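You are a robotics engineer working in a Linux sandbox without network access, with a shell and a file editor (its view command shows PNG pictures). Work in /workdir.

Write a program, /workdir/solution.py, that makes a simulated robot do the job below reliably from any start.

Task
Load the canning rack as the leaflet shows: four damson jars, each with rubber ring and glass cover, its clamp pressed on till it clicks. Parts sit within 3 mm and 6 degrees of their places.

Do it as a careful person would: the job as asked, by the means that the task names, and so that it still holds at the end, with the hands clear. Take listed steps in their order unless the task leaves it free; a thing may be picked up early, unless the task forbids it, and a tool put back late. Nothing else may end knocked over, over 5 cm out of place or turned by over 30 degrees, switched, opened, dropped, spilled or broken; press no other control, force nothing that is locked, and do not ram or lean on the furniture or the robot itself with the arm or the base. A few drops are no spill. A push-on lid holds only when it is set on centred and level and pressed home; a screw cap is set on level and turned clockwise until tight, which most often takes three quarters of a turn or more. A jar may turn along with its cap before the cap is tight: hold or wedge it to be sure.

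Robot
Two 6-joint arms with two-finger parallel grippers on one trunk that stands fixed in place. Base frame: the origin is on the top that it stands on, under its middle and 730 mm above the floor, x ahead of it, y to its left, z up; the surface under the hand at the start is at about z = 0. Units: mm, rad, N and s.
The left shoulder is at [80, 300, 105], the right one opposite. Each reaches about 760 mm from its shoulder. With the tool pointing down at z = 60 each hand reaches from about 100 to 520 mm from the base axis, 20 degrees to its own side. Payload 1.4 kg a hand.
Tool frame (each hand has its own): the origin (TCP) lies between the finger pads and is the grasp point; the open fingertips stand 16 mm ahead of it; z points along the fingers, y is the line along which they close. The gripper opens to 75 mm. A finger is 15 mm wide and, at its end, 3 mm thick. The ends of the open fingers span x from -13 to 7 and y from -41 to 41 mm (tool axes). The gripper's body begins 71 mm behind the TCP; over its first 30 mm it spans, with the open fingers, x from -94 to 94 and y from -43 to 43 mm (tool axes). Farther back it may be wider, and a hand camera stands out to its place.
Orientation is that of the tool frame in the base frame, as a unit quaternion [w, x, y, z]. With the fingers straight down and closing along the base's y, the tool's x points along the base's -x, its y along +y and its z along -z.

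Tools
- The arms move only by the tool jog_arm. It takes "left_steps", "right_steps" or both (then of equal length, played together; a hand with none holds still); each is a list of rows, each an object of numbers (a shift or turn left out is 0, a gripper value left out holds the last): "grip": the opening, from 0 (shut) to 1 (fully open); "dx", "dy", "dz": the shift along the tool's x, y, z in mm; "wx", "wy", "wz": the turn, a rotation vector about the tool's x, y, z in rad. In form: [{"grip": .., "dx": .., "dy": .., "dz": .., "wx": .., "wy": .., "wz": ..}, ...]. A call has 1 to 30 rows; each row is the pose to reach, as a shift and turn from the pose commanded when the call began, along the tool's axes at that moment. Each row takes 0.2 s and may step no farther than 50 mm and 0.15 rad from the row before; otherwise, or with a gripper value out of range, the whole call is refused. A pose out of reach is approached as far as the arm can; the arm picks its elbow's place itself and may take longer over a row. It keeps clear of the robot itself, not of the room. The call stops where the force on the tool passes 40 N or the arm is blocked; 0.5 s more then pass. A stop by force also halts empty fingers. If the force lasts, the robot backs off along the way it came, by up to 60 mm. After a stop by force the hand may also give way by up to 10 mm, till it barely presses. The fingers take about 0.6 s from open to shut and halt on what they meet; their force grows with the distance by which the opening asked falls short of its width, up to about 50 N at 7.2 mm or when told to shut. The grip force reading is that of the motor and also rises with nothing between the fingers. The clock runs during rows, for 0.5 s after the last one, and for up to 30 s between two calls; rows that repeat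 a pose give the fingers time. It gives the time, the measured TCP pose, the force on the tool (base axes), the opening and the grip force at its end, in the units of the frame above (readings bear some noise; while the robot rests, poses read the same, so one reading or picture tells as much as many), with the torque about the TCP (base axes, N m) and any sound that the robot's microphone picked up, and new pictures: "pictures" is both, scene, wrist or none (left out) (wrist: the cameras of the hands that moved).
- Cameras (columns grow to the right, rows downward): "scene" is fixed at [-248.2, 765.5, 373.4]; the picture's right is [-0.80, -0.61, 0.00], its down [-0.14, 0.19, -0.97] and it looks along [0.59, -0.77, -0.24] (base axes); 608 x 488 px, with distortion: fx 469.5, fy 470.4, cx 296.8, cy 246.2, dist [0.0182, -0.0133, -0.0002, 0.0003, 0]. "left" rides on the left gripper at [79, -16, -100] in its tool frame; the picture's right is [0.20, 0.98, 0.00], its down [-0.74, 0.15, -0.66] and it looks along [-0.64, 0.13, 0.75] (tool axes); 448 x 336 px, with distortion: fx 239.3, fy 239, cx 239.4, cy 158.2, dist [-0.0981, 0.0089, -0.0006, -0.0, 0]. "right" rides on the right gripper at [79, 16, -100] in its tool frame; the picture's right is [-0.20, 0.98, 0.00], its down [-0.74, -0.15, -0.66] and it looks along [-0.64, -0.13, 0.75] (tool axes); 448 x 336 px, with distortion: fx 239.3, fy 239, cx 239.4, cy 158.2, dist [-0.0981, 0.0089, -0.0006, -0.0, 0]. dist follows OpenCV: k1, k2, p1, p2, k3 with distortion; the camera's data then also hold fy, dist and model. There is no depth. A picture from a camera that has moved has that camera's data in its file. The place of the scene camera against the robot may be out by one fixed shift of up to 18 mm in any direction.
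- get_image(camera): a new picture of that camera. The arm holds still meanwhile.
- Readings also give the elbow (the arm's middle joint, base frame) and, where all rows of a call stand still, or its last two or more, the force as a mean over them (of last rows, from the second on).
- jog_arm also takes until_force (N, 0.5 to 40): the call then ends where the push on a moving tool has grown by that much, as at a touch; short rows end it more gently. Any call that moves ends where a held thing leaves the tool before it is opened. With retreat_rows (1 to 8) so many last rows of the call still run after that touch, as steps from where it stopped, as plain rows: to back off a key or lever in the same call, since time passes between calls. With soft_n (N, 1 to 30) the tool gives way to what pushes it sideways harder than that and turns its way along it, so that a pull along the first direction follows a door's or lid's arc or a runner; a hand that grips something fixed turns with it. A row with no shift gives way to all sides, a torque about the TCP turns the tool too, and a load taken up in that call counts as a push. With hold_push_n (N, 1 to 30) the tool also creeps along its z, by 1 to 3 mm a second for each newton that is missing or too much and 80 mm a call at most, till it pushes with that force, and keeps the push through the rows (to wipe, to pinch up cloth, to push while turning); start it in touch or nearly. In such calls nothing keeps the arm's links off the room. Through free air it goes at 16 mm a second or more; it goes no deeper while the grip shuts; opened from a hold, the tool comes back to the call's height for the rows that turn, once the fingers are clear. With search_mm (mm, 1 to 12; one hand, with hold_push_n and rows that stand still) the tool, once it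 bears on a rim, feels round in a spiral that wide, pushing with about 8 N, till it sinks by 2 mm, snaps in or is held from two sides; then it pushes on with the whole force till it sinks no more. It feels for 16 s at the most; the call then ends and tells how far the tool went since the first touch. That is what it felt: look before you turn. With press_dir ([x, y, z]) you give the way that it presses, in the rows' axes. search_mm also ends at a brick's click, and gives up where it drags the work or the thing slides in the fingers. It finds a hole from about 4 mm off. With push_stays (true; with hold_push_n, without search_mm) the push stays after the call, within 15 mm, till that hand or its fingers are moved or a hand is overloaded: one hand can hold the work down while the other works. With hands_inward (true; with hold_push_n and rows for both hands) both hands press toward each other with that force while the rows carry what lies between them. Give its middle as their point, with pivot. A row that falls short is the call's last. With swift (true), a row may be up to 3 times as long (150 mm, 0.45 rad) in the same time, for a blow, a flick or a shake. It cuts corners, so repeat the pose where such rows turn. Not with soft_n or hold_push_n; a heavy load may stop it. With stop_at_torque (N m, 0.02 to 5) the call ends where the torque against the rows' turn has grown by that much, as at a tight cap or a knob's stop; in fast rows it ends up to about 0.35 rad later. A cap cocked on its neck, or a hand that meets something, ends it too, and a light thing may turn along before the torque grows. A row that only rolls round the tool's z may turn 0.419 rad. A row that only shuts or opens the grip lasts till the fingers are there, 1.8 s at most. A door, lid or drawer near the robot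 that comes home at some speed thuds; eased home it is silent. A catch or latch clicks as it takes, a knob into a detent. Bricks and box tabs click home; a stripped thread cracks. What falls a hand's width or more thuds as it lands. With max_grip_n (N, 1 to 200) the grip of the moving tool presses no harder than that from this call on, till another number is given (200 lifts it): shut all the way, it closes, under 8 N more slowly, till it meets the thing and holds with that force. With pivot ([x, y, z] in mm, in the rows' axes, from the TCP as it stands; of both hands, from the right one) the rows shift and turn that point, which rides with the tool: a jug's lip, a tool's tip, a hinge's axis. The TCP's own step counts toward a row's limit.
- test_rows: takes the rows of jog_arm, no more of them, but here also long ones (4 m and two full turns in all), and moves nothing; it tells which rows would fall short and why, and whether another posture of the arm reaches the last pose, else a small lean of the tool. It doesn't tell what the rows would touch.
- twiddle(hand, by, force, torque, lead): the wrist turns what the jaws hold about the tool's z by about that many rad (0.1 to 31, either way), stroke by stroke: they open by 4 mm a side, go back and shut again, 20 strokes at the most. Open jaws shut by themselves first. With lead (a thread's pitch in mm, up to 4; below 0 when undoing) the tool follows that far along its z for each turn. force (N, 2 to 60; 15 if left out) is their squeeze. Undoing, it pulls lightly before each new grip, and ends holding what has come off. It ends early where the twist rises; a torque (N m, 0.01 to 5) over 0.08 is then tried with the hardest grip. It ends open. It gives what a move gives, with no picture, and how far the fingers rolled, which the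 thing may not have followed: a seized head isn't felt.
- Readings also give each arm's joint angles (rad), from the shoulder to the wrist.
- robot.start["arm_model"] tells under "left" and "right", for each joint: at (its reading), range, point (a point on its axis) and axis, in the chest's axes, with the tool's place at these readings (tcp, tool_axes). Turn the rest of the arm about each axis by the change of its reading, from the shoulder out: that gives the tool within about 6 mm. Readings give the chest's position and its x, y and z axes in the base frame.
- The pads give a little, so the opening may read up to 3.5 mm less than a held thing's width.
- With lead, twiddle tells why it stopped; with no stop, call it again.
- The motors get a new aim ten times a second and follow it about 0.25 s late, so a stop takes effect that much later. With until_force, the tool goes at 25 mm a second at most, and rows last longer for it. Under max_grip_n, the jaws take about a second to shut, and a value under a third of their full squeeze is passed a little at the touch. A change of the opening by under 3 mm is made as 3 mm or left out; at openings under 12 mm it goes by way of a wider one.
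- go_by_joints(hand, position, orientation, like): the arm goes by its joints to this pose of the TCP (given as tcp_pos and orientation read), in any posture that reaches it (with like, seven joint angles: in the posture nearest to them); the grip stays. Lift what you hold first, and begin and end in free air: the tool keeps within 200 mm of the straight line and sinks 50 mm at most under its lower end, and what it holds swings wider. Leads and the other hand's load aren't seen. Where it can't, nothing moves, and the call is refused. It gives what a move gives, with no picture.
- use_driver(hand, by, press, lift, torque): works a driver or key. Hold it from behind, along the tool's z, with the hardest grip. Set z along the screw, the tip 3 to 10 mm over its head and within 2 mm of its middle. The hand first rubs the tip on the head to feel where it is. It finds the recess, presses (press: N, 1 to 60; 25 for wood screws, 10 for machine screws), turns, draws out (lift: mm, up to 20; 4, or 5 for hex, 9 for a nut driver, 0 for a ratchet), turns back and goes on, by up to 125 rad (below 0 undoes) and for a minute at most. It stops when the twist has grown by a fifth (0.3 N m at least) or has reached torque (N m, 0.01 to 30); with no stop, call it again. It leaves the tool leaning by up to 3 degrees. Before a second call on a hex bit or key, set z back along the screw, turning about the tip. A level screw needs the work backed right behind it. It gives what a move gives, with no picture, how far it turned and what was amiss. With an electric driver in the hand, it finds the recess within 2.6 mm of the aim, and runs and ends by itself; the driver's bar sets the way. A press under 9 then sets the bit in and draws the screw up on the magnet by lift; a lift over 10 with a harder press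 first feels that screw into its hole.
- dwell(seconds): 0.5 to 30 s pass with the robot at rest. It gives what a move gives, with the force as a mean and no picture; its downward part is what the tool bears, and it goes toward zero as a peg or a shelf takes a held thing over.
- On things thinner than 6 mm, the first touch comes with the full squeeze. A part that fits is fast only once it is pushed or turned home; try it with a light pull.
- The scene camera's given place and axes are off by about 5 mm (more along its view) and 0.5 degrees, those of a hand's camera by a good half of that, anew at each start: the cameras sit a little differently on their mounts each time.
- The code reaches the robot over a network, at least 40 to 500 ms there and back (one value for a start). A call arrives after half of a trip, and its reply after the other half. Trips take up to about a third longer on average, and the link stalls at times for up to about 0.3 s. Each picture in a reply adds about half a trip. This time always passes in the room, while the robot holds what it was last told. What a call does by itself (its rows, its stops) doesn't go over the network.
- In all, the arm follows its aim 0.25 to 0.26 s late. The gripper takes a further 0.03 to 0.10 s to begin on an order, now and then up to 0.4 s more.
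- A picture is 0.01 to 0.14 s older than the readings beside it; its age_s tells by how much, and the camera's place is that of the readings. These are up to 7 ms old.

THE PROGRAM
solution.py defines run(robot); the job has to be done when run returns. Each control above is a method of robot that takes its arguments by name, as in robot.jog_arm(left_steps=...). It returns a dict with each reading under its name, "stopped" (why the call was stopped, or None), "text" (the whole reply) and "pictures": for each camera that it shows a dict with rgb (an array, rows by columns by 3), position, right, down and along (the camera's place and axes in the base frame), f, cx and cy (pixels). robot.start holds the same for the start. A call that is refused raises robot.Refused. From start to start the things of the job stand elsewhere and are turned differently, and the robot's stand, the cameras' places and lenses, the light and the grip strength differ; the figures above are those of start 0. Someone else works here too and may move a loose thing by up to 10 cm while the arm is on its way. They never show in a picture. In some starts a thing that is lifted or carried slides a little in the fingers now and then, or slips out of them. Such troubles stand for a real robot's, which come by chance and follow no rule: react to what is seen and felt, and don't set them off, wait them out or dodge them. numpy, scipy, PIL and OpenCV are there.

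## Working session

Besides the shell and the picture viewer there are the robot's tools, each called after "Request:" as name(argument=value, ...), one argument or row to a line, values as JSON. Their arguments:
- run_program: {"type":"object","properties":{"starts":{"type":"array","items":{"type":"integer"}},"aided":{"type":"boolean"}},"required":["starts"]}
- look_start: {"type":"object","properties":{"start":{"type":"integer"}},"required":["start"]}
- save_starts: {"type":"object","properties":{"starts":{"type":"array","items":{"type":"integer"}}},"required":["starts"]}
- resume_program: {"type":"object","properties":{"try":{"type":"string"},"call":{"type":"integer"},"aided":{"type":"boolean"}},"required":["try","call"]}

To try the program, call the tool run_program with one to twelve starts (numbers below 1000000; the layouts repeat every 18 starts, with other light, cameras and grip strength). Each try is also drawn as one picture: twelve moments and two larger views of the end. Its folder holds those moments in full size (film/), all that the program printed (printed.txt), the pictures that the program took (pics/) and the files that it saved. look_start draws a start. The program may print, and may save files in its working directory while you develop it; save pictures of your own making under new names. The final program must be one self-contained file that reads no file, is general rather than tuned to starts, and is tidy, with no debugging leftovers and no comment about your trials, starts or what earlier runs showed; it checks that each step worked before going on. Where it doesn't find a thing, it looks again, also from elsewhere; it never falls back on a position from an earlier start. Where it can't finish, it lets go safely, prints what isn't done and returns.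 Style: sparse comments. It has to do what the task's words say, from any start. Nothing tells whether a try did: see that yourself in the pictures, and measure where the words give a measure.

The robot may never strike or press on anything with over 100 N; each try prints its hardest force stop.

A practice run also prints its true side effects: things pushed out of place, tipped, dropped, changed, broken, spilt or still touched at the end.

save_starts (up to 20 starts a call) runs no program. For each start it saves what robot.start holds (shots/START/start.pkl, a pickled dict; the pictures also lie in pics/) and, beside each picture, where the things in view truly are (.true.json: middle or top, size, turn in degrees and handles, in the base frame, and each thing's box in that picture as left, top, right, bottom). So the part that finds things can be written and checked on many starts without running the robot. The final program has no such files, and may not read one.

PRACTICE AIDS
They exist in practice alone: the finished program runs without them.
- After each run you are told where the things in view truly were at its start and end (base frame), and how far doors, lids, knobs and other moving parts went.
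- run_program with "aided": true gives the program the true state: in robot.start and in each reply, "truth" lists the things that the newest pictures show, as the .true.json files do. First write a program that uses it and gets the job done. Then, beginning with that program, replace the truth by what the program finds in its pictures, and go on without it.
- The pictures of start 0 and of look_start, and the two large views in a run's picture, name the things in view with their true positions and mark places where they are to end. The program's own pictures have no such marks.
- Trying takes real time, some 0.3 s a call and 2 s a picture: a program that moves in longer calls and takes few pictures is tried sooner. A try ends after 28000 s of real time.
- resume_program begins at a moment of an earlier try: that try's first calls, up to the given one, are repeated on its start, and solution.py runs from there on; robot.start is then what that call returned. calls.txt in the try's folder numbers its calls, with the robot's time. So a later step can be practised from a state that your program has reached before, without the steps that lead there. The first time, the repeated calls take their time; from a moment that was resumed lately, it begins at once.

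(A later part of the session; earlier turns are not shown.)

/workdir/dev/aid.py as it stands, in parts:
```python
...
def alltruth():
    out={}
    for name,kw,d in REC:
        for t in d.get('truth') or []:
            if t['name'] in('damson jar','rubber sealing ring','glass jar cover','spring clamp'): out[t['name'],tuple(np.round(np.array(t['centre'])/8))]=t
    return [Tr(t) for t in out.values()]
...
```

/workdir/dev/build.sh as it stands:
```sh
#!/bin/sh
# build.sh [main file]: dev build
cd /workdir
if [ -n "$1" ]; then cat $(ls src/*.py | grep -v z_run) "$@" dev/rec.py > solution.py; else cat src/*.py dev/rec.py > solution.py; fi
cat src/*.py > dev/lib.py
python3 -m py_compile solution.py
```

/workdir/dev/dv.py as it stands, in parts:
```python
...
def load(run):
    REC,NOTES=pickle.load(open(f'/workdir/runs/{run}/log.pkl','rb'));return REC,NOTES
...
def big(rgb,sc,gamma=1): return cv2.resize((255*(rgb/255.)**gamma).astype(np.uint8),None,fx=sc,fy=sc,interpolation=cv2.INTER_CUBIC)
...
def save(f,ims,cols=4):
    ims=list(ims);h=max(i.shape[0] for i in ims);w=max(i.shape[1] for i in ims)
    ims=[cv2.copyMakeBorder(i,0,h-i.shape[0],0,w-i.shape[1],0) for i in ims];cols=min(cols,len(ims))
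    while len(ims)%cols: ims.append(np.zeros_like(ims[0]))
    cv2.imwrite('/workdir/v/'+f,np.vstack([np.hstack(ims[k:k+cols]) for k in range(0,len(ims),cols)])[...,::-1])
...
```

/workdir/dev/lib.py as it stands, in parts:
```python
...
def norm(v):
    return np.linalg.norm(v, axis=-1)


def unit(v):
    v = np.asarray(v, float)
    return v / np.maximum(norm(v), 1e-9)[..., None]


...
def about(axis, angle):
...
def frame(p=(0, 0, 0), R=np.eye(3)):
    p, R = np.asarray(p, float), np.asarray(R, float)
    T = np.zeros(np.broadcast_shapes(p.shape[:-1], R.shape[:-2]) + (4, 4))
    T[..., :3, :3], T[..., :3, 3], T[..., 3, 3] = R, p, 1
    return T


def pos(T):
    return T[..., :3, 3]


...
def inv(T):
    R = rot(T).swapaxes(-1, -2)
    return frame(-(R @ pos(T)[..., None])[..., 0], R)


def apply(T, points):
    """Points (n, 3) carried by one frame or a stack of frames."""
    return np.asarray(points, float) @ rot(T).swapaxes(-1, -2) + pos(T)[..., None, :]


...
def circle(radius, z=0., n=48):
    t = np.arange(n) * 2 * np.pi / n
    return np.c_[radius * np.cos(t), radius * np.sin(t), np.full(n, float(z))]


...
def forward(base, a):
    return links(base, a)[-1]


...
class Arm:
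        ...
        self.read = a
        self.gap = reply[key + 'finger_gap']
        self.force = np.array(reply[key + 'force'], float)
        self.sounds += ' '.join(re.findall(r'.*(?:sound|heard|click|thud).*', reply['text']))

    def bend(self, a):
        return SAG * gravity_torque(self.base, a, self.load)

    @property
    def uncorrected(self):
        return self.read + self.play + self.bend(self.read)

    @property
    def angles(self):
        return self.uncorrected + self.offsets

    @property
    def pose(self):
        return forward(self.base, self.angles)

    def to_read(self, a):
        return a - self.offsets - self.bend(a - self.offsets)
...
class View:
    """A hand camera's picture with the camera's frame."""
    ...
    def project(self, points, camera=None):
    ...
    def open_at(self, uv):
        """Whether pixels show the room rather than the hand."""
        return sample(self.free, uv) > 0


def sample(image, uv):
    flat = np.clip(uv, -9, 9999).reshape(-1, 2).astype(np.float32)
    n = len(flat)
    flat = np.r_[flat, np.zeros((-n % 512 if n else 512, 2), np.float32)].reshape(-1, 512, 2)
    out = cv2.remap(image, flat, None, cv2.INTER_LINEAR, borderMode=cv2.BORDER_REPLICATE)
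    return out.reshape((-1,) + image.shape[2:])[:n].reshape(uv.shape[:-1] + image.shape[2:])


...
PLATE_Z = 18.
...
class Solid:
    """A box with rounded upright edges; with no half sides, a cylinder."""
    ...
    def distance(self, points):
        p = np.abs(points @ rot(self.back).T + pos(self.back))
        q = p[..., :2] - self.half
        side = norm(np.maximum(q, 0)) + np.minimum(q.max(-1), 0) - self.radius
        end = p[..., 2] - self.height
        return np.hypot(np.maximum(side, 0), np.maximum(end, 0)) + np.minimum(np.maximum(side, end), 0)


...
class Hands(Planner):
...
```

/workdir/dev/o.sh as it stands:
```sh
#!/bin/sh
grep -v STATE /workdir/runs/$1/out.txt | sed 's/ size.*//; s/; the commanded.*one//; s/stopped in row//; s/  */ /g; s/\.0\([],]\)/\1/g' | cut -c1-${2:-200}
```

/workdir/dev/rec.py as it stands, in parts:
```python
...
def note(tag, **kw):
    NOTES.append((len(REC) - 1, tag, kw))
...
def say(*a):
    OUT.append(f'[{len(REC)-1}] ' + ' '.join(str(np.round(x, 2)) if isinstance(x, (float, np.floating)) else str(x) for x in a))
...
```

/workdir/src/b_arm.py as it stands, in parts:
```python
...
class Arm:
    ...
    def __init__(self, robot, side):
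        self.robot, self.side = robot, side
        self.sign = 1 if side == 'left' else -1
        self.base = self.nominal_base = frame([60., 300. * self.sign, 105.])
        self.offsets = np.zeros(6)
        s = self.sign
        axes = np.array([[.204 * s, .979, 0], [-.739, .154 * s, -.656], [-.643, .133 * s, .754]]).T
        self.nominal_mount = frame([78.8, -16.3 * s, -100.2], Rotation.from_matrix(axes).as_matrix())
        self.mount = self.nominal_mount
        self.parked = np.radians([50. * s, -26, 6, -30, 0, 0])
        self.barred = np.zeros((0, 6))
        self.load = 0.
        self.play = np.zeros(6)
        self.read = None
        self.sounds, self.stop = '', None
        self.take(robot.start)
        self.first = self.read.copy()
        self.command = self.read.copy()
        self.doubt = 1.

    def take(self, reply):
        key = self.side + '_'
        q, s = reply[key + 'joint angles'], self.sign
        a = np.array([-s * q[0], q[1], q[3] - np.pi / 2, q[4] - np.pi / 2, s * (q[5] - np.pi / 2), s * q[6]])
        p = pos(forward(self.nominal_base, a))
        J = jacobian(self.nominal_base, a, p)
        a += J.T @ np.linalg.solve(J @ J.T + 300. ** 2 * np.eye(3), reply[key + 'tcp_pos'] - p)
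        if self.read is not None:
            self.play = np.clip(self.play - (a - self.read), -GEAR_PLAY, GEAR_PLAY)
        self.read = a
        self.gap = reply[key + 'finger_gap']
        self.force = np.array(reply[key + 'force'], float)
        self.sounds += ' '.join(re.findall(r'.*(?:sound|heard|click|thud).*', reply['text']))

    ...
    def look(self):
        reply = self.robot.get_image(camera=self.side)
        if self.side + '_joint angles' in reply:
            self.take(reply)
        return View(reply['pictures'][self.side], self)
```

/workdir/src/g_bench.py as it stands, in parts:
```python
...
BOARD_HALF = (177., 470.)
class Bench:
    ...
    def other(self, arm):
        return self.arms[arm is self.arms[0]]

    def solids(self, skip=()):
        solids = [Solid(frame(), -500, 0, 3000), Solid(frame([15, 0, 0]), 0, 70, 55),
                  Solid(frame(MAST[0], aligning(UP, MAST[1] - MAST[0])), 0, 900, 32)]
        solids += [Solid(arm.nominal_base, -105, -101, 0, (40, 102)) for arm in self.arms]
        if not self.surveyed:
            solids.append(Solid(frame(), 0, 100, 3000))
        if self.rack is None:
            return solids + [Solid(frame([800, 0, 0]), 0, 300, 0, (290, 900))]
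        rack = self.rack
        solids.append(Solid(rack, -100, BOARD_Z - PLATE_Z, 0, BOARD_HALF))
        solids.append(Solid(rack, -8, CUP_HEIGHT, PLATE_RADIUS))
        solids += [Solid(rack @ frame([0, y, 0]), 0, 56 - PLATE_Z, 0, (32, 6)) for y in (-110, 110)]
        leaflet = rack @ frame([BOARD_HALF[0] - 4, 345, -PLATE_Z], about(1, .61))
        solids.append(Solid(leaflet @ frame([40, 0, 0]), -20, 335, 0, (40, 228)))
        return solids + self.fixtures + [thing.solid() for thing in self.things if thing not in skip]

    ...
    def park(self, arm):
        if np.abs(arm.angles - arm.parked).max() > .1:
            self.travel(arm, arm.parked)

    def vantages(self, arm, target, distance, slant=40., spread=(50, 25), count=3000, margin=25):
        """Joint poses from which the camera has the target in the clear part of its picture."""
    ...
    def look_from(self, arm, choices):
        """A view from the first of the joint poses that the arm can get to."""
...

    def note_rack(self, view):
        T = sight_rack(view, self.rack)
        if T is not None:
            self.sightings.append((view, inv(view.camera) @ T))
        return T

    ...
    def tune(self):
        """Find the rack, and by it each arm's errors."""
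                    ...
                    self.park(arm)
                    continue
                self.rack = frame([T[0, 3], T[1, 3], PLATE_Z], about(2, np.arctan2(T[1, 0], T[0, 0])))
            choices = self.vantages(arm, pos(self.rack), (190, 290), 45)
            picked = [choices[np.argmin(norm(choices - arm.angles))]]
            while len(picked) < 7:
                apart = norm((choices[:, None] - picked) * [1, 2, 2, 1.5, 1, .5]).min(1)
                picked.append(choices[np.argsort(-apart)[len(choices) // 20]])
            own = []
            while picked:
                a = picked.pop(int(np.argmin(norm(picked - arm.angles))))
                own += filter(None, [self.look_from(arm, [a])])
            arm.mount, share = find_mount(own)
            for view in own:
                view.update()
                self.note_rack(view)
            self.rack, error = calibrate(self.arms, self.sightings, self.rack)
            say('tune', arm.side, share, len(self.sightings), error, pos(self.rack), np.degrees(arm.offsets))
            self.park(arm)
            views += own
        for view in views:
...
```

View /workdir/v/a.png

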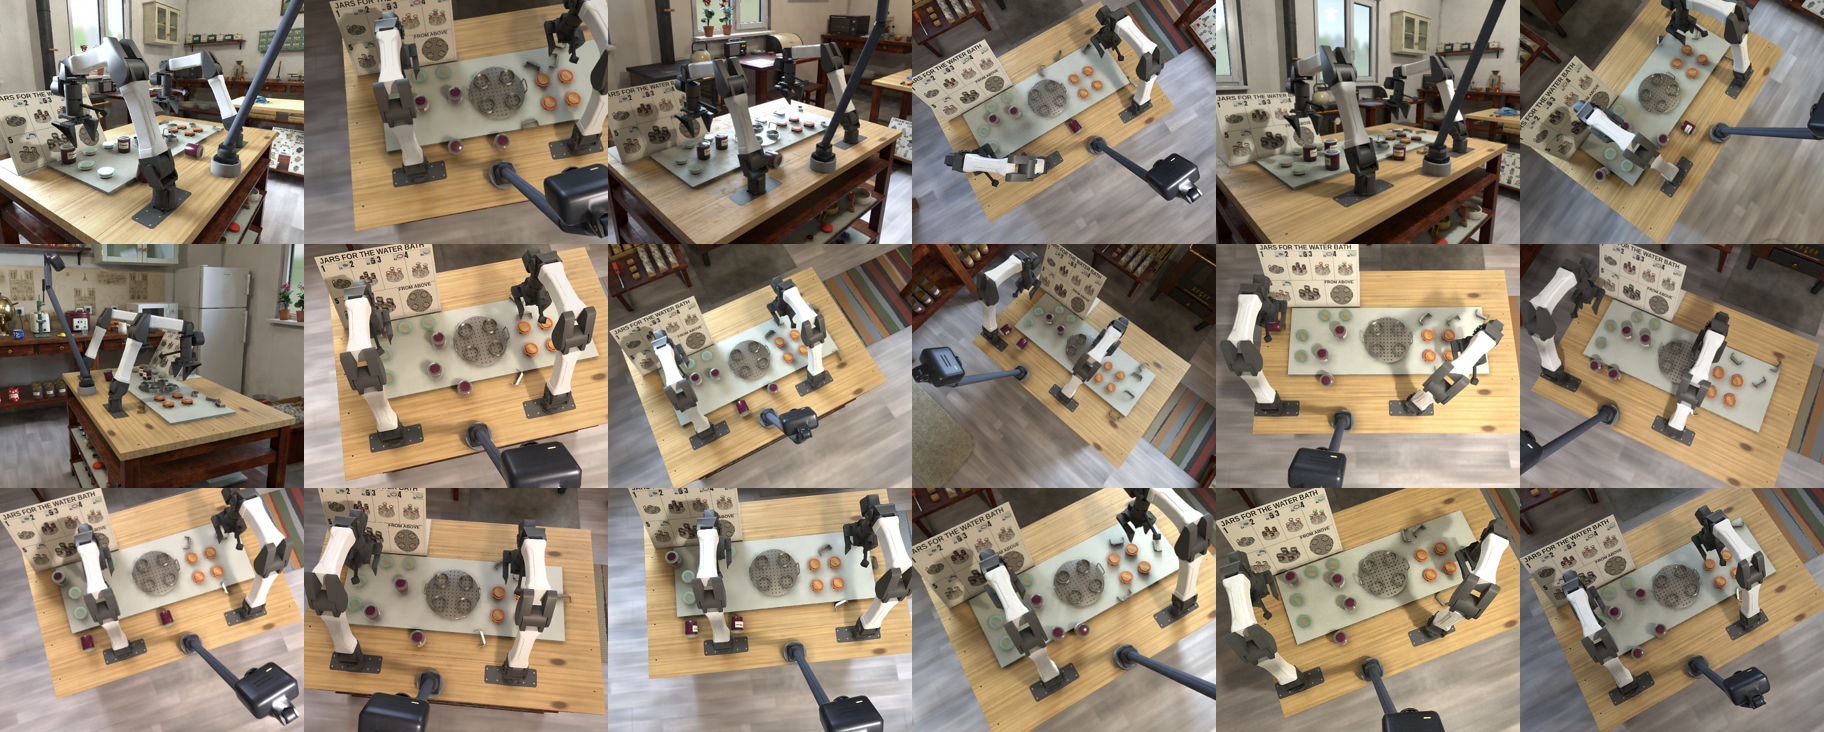

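```bash
cd /workdir && python3 - <<'E'
p='src/b_arm.py';s=open(p).read()
s=s.replace("re.findall(r'.*(?:sound|heard|click|thud).*', reply['text'])","re.findall(r'heard:.*', reply['text'])")
s=s.replace("        return View(reply['pictures'][self.side], self)","        self.view = View(reply['pictures'][self.side], self)\n        return self.view")
s=s.replace("        self.read = None\n","        self.read = self.view = None\n")
open(p,'w').write(s)
p='src/g_bench.py';s=open(p).read()
s=s.replace('''    def note_rack(self, view):''','''    def cover(self, points, distance, times, slant=35.):
        """Views that show each of some points a few times, from different sides."""
        poses, owners, eyes, shown = [], [], [], []
        for arm in self.arms:
            targets = points[self.rng.integers(len(points), size=6000)]
            a = self.vantages(arm, targets, distance, slant, count=len(targets))
            cameras = forward(arm.base, a) @ arm.mount
            view = arm.view or arm.look()
            poses += list(a)
            owners += [arm] * len(a)
            eyes += list(pos(cameras))
            shown += list(view.open_at(view.project(apply(inv(cameras), points), np.eye(4))))
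        if not poses:
            return []
        rays = np.array(eyes)[:, None] - points
        worth = np.array(shown) * np.clip((1.45 * distance[1] - norm(rays)) / (.45 * distance[1]), 0, 1)
        rays, need, picked = unit(rays), np.full(len(points), float(times)), []
        while len(picked) < 40:
            gain = np.minimum(worth, need) @ need
            k = gain.argmax()
            if gain[k] < max(.4, len(points) / 150):
                break
            picked.append(k)
            need = np.maximum(need - worth[k], 0)
            worth = worth * np.minimum(norm(rays - rays[k]) / .6 + (worth[k] < .3), 1)
        views = []
        for arm in sorted(self.arms, key=lambda arm: -norm(arm.angles - arm.parked)):
            own = [poses[k] for k in picked if owners[k] is arm]
            if own:
                self.park(self.other(arm))
                views += self.tour(arm, own)
        return views

    def tour(self, arm, poses):
        views = []
        while poses:
            a = poses.pop(int(np.argmin(norm(poses - arm.angles))))
            views += filter(None, [self.look_from(arm, [a])])
        return views

    def ground(self, step):
        """A grid over the board and the table round it."""
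        reach = np.array(BOARD_HALF) + 130
        points = apply(self.rack, [[x, y, 0] for x, y in product(*(np.arange(-r, r + 1, step) for r in reach))])
        return points[(points[:, 0] > 40) & (np.min([norm(points - pos(arm.base)) for arm in self.arms], 0) < 680)]

    def note_rack(self, view):''')
s=s.replace('''            own = []
            while picked:
                a = picked.pop(int(np.argmin(norm(picked - arm.angles))))
                own += filter(None, [self.look_from(arm, [a])])
''','''            own = self.tour(arm, picked)
''')
open(p,'w').write(s)
E
cat > dev/e21.py <<'E'
def run(robot):
    B=Hands(robot);B.tune();say('TUNED')
    V=B.cover(B.ground(30),(250,320),3);say('SURVEY',len(V));note('survey',views=[v.n for v in V],rack=B.rack)
    for t in alltruth():
        if 'clamp' in t.name or ('damson' in t.name and t.t['tilt']>3):
            B.things.append(t)
    for t in B.things:
        V=B.cover(t.c+circle(35,0,6),(175,215),3,50);say(t.name,t.c,len(V));note('close',views=[v.n for v in V],t=t.t)
E
dev/build.sh dev/aid.py dev/e21.py
```

```text
(no output)
```

Request:
run_program(
  starts=[14,3],
  aided=true,
)

```text
start 14: the program ran to its end; ended at 246 s after 119 calls; force stops 0; side effects: none; picture: runs/028_start14/film.png
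truly, at the start (base frame, mm): damson jar middle [148.0, 444.0, 28.0], turned 82.0 degrees; rubber sealing ring middle [292.0, -140.0, 27.0], turned -90.0 degrees; glass jar cover middle [292.0, 445.0, 29.0], turned -90.0 degrees; damson jar middle [147.0, 241.0, 28.0], turned 84.0 degrees; rubber sealing ring middle [292.0, -235.0, 27.0], turned -90.0 degrees; glass jar cover middle [392.0, 445.0, 29.0], turned -90.0 degrees; damson jar middle [473.0, 500.0, 47.0], turned 2.0 degrees; rubber sealing ring middle [392.0, -140.0, 27.0], turned -90.0 degrees; glass jar cover middle [492.0, 345.0, 29.0], turned -90.0 degrees; damson jar middle [404.0, 361.0, 47.0], turned 22.0 degrees; rubber sealing ring middle [392.0, -235.0, 27.0], turned -90.0 degrees; glass jar cover middle [492.0, 245.0, 29.0], turned -90.0 degrees; spring clamp middle [192.0, -239.0, 14.0], turned 110.0 degrees; spring clamp middle [374.0, -420.0, 15.0], turned 2.0 degrees; spring clamp middle [501.0, -337.0, 19.0], turned -156.0 degrees; spring clamp middle [461.0, -199.0, 19.0], turned 120.0 degrees
truly, at the end (base frame, mm): damson jar middle [148.0, 444.0, 28.0], turned 82.0 degrees; rubber sealing ring middle [292.0, -140.0, 27.0], turned -90.0 degrees; glass jar cover middle [292.0, 445.0, 29.0], turned -90.0 degrees; damson jar middle [147.0, 241.0, 28.0], turned 84.0 degrees; rubber sealing ring middle [292.0, -235.0, 27.0], turned -90.0 degrees; glass jar cover middle [392.0, 445.0, 29.0], turned -90.0 degrees; damson jar middle [473.0, 500.0, 47.0], turned 2.0 degrees; rubber sealing ring middle [392.0, -140.0, 27.0], turned -90.0 degrees; glass jar cover middle [492.0, 345.0, 29.0], turned -90.0 degrees; damson jar middle [404.0, 361.0, 47.0], turned 22.0 degrees; rubber sealing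 ring middle [392.0, -235.0, 27.0], turned -90.0 degrees; glass jar cover middle [492.0, 245.0, 29.0], turned -90.0 degrees; spring clamp middle [192.0, -239.0, 14.0], turned 110.0 degrees; spring clamp middle [374.0, -420.0, 15.0], turned 2.0 degrees; spring clamp middle [501.0, -337.0, 19.0], turned -156.0 degrees; spring clamp middle [461.0, -199.0, 19.0], turned 120.0 degrees

start 3: the program ran to its end; ended at 255 s after 119 calls; force stops 0; side effects: none; picture: runs/028_start3/film.png
truly, at the start (base frame, mm): damson jar middle [150.0, 50.0, 28.0], turned -86.0 degrees; rubber sealing ring middle [292.0, -90.0, 27.0], turned -90.0 degrees; glass jar cover middle [292.0, 495.0, 29.0], turned -90.0 degrees; damson jar middle [143.0, 382.0, 28.0], turned 94.0 degrees; rubber sealing ring middle [292.0, -185.0, 27.0], turned -90.0 degrees; glass jar cover middle [392.0, 495.0, 29.0], turned -90.0 degrees; damson jar middle [392.0, 295.0, 47.0], turned -81.0 degrees; rubber sealing ring middle [392.0, -90.0, 27.0], turned -90.0 degrees; glass jar cover middle [492.0, 395.0, 29.0], turned -90.0 degrees; damson jar middle [413.0, 410.0, 47.0], turned 86.0 degrees; rubber sealing ring middle [392.0, -185.0, 27.0], turned -90.0 degrees; glass jar cover middle [492.0, 295.0, 29.0], turned -90.0 degrees; spring clamp middle [205.0, -376.0, 17.0], turned 10.0 degrees; spring clamp middle [517.0, -250.0, 19.0], turned 117.0 degrees; spring clamp middle [570.0, -82.0, 17.0], turned 112.0 degrees; spring clamp middle [535.0, 42.0, 19.0], turned 146.0 degrees
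truly, at the end (base frame, mm): damson jar middle [150.0, 50.0, 28.0], turned -86.0 degrees; rubber sealing ring middle [292.0, -90.0, 27.0], turned -90.0 degrees; glass jar cover middle [292.0, 495.0, 29.0], turned -90.0 degrees; damson jar middle [143.0, 382.0, 28.0], turned 94.0 degrees; rubber sealing ring middle [292.0, -185.0, 27.0], turned -90.0 degrees; glass jar cover middle [392.0, 495.0, 29.0], turned -90.0 degrees; damson jar middle [392.0, 295.0, 47.0], turned -81.0 degrees; rubber sealing ring middle [392.0, -90.0, 27.0], turned -90.0 degrees; glass jar cover middle [492.0, 395.0, 29.0], turned -90.0 degrees; damson jar middle [413.0, 410.0, 47.0], turned 86.0 degrees; rubber sealing ring middle [392.0, -185.0, 27.0], turned -90.0 degrees; glass jar cover middle [492.0, 295.0, 29.0], turned -90.0 degrees; spring clamp middle [205.0, -376.0, 17.0], turned 10.0 degrees; spring clamp middle [517.0, -250.0, 19.0], turned 117.0 degrees; spring clamp middle [570.0, -82.0, 17.0], turned 112.0 degrees; spring clamp middle [535.0, 42.0, 19.0], turned 146.0 degrees
```

```bash
cd /workdir && for r in runs/028*; do dev/o.sh $(basename $r); done
```

```text
[18] tune left 0.97 7 0.79 [381.58 48.59 18. ] [-0.01 0.05 0.01 5.64 1.27 -2.13]
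[34] tune right 0.98 14 0.75 [377.85 49.63 18. ] [ 0.23 0.38 -0.1 -1.47 -0.72 -1.18]
[35] TUNED
[119] SURVEY 39
[119] damson jar [148. 444. 28.] 0
[119] damson jar [147. 241. 28.] 0
[119] spring clamp [ 192. -239. 14.] 0
[119] spring clamp [ 374. -420. 15.] 0
[119] spring clamp [ 501. -337. 19.] 0
[119] spring clamp [ 461. -199. 19.] 0
cpu 4
[18] tune left 0.98 7 0.89 [362.21 106.07 18. ] [ 0.03 0.2 0.08 2.57 -3.35 0.35]
[34] tune right 0.98 14 0.91 [374.51 105.53 18. ] [ 0.09 0.09 -0.15 -3.04 -0.57 3.59]
[36] TUNED
[119] SURVEY 39
[119] damson jar [150. 50. 28.] 0
[119] damson jar [143. 382. 28.] 0
[119] spring clamp [ 205. -376. 17.] 0
[119] spring clamp [ 517. -250. 19.] 0
[119] spring clamp [570. -82. 17.] 0
[119] spring clamp [535. 42. 19.] 0
cpu 4
```

```bash
cd /workdir && cat > dev/sv.py <<'E'
import sys;sys.path.insert(0,'/workdir/dev')
from dv import *
KN={'damson jar':Jar,'rubber sealing ring':Ring,'glass jar cover':Cover,'spring clamp':Clamp}
RACK={0:(377,-100),6:(377,-100),7:(377,-100),17:(377,-100),1:(327,-50),8:(327,-50),2:(377,0),4:(377,0),5:(377,0),15:(377,0),3:(377,100),9:(377,-200),10:(377,-200),11:(377,-200),16:(377,-200),12:(377,50),14:(377,50),13:(377,-50)}
def survey(run):
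    REC,N=load(run);s=[kw for n,t,kw in N if t=='survey'][0];V=views(run,set(s['views']))
    T={}
    for _,_,d in REC:
        for t in d.get('truth') or []:
            if t['name'] in KN: T[t['name'],tuple(t['centre'])]=t
    off=np.r_[pos(s['rack'])[:2]-RACK[int(run.split('start')[1])%18],0]
    for t in T.values(): t['c']=np.array(t['centre'])+off
    return V,s['rack'],list(T.values()),[kw for n,t,kw in N if t=='close']
if __name__=='__main__':
    V,rack,T,_=survey(sys.argv[1])
    X,Y=np.meshgrid(np.arange(700,20,-1.),np.arange(rack[1,3]+620,rack[1,3]-620,-1.),indexing='ij');P=np.stack([X,Y,X*0+20],-1)
    S=[];cnt=0
    for v in V:
        uv=v.project(P);ok=v.open_at(uv)&(norm(P-pos(v.camera))<420);im=sample(v.rgb,uv).astype(np.float16);im[~ok]=np.nan;S.append(im[::2,::2]);cnt=cnt+ok
    M=np.nan_to_num(np.nanmedian(np.array(S).astype(np.float32),0)).astype(np.uint8)
    save('a.png',[big(M,1.3),big(cv2.applyColorMap((cnt[::2,::2]*20).clip(0,255).astype(np.uint8),2)[...,::-1],1.3)],2)
    save('b.png',[big(v.rgb,.5) for v in V],8)
E
python3 dev/sv.py 028_start14 2>/dev/null
```

```text
(no output)
```

View /workdir/v/a.png

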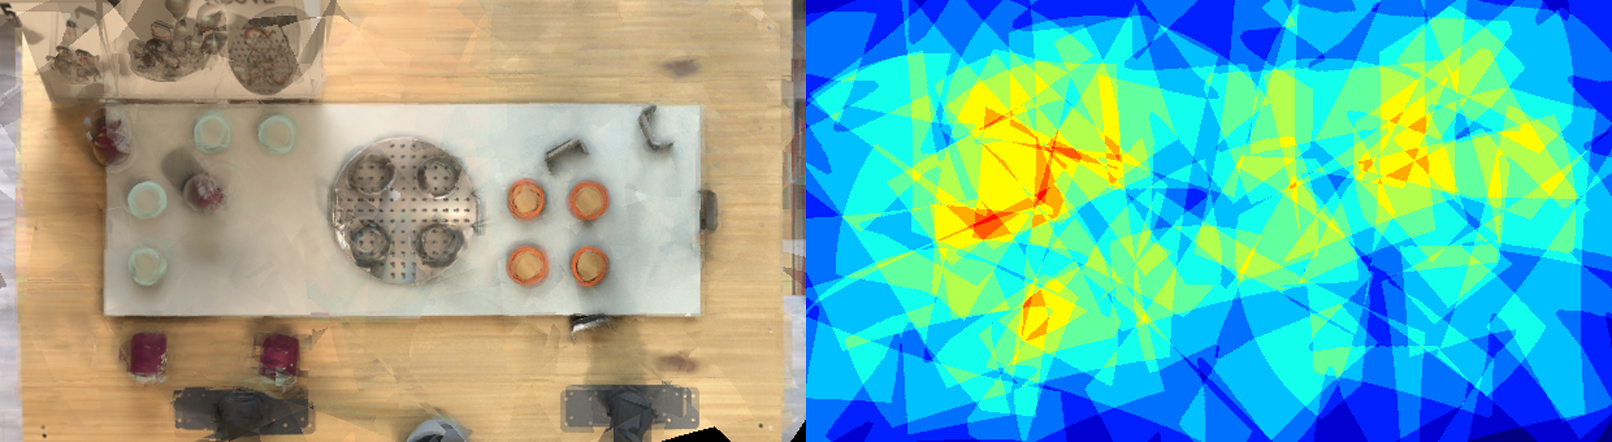

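View /workdir/v/b.png

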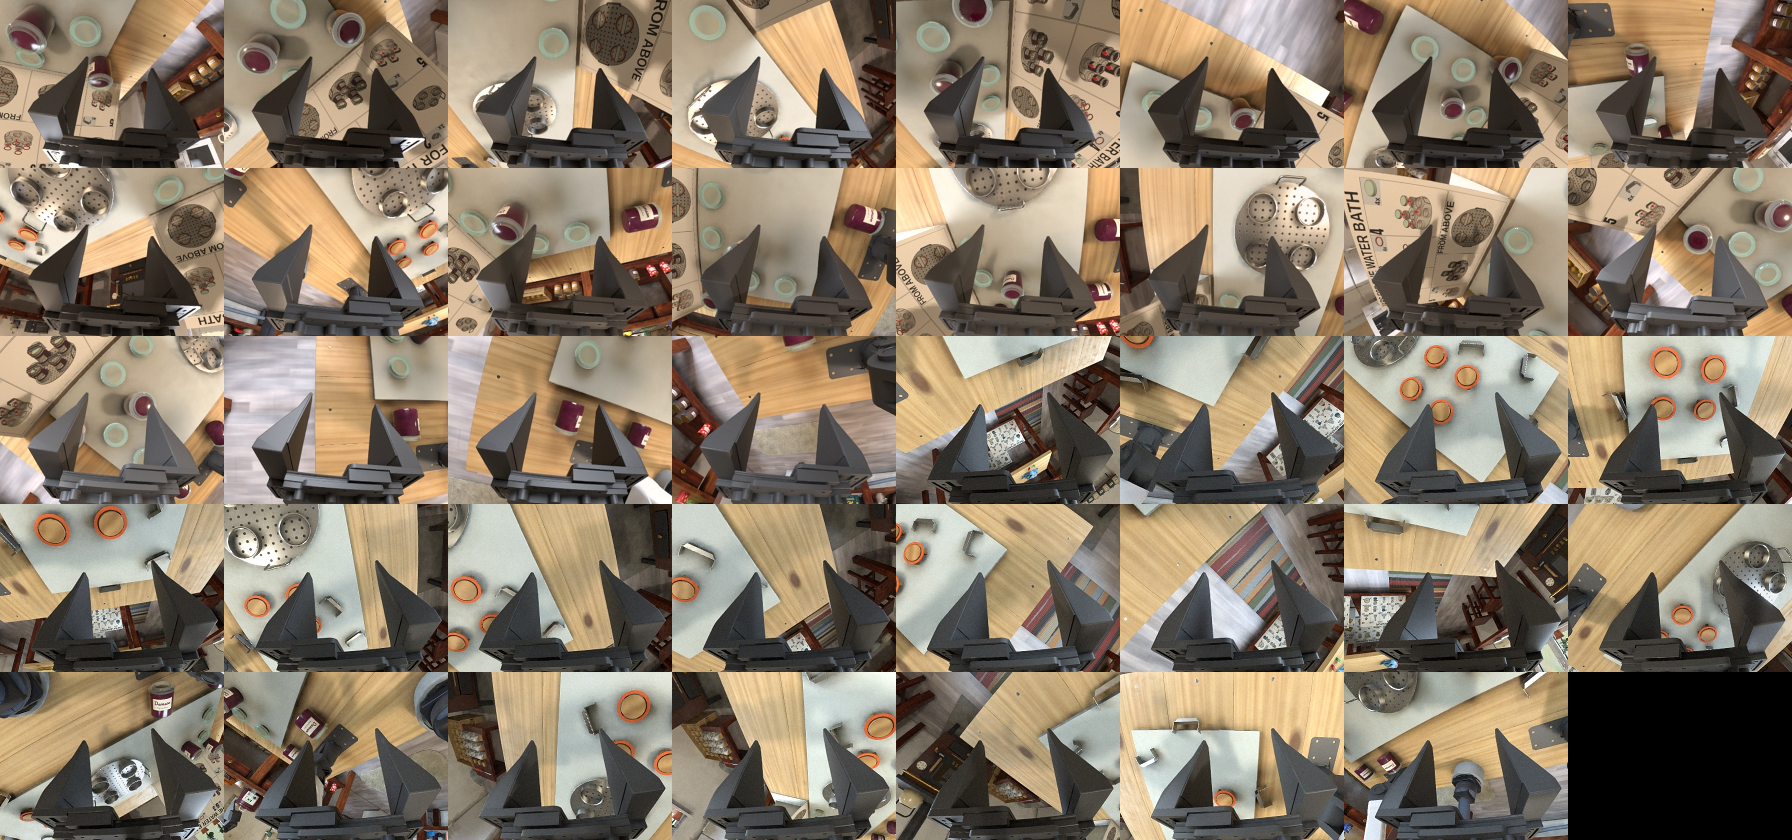

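```bash
cd /workdir && python3 - <<'E'
p='src/g_bench.py';s=open(p).read()
s=s.replace('''        reach = np.array(BOARD_HALF) + 130
        points = apply(self.rack, [[x, y, 0] for x, y in product(*(np.arange(-r, r + 1, step) for r in reach))])
        return points[(points[:, 0] > 40) & (np.min([norm(points - pos(arm.base)) for arm in self.arms], 0) < 680)]
''','''        reach = np.array(BOARD_HALF) + margin
        points = apply(self.rack, [[x, y, 0] for x, y in product(*(np.arange(-r, r + 1, step) for r in reach))])
        near = np.min([norm(points - pos(arm.base)) for arm in self.arms], 0) < 680
        return points[near & (points[:, 0] > 50) & (self.leaflet.distance(points + [0, 0, 40]) > 0)]
''').replace("def ground(self, step):","def ground(self, step, margin):")
s=s.replace('''        leaflet = rack @ frame([BOARD_HALF[0] - 4, 345, -PLATE_Z], about(1, .61))
        solids.append(Solid(leaflet @ frame([40, 0, 0]), -20, 335, 0, (40, 228)))
        return solids + self.fixtures +''','''        return solids + [self.leaflet] + self.fixtures +''')
s=s.replace('''    def solids(self, skip=()):''','''    @property
    def leaflet(self):
        foot = self.rack @ frame([BOARD_HALF[0] - 4, 345, -PLATE_Z], about(1, .61))
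        return Solid(foot @ frame([90, 0, 0]), -20, 335, 0, (90, 228))

    def solids(self, skip=()):''')
s=s.replace("if gain[k] < max(.4, len(points) / 150):","if gain[k] < max(.4, len(points) / 60):")
open(p,'w').write(s)
E
cat > dev/e21.py <<'E'
def run(robot):
    B=Hands(robot);B.tune();say('TUNED')
    V=B.cover(B.ground(30,110),(250,320),3);say('SURVEY',len(V));note('survey',views=[v.n for v in V],rack=B.rack)
    B.things=alltruth();B.surveyed=True
    for t in B.things:
      if 'clamp' in t.name or ('damson' in t.name and t.t['tilt']>3):
        V=B.cover(t.c+circle(35,0,6),(175,215),3,50);say(t.name,t.c,len(V));note('close',views=[v.n for v in V],t=t.t)
E
dev/build.sh dev/aid.py dev/e21.py
```

```text
(no output)
```

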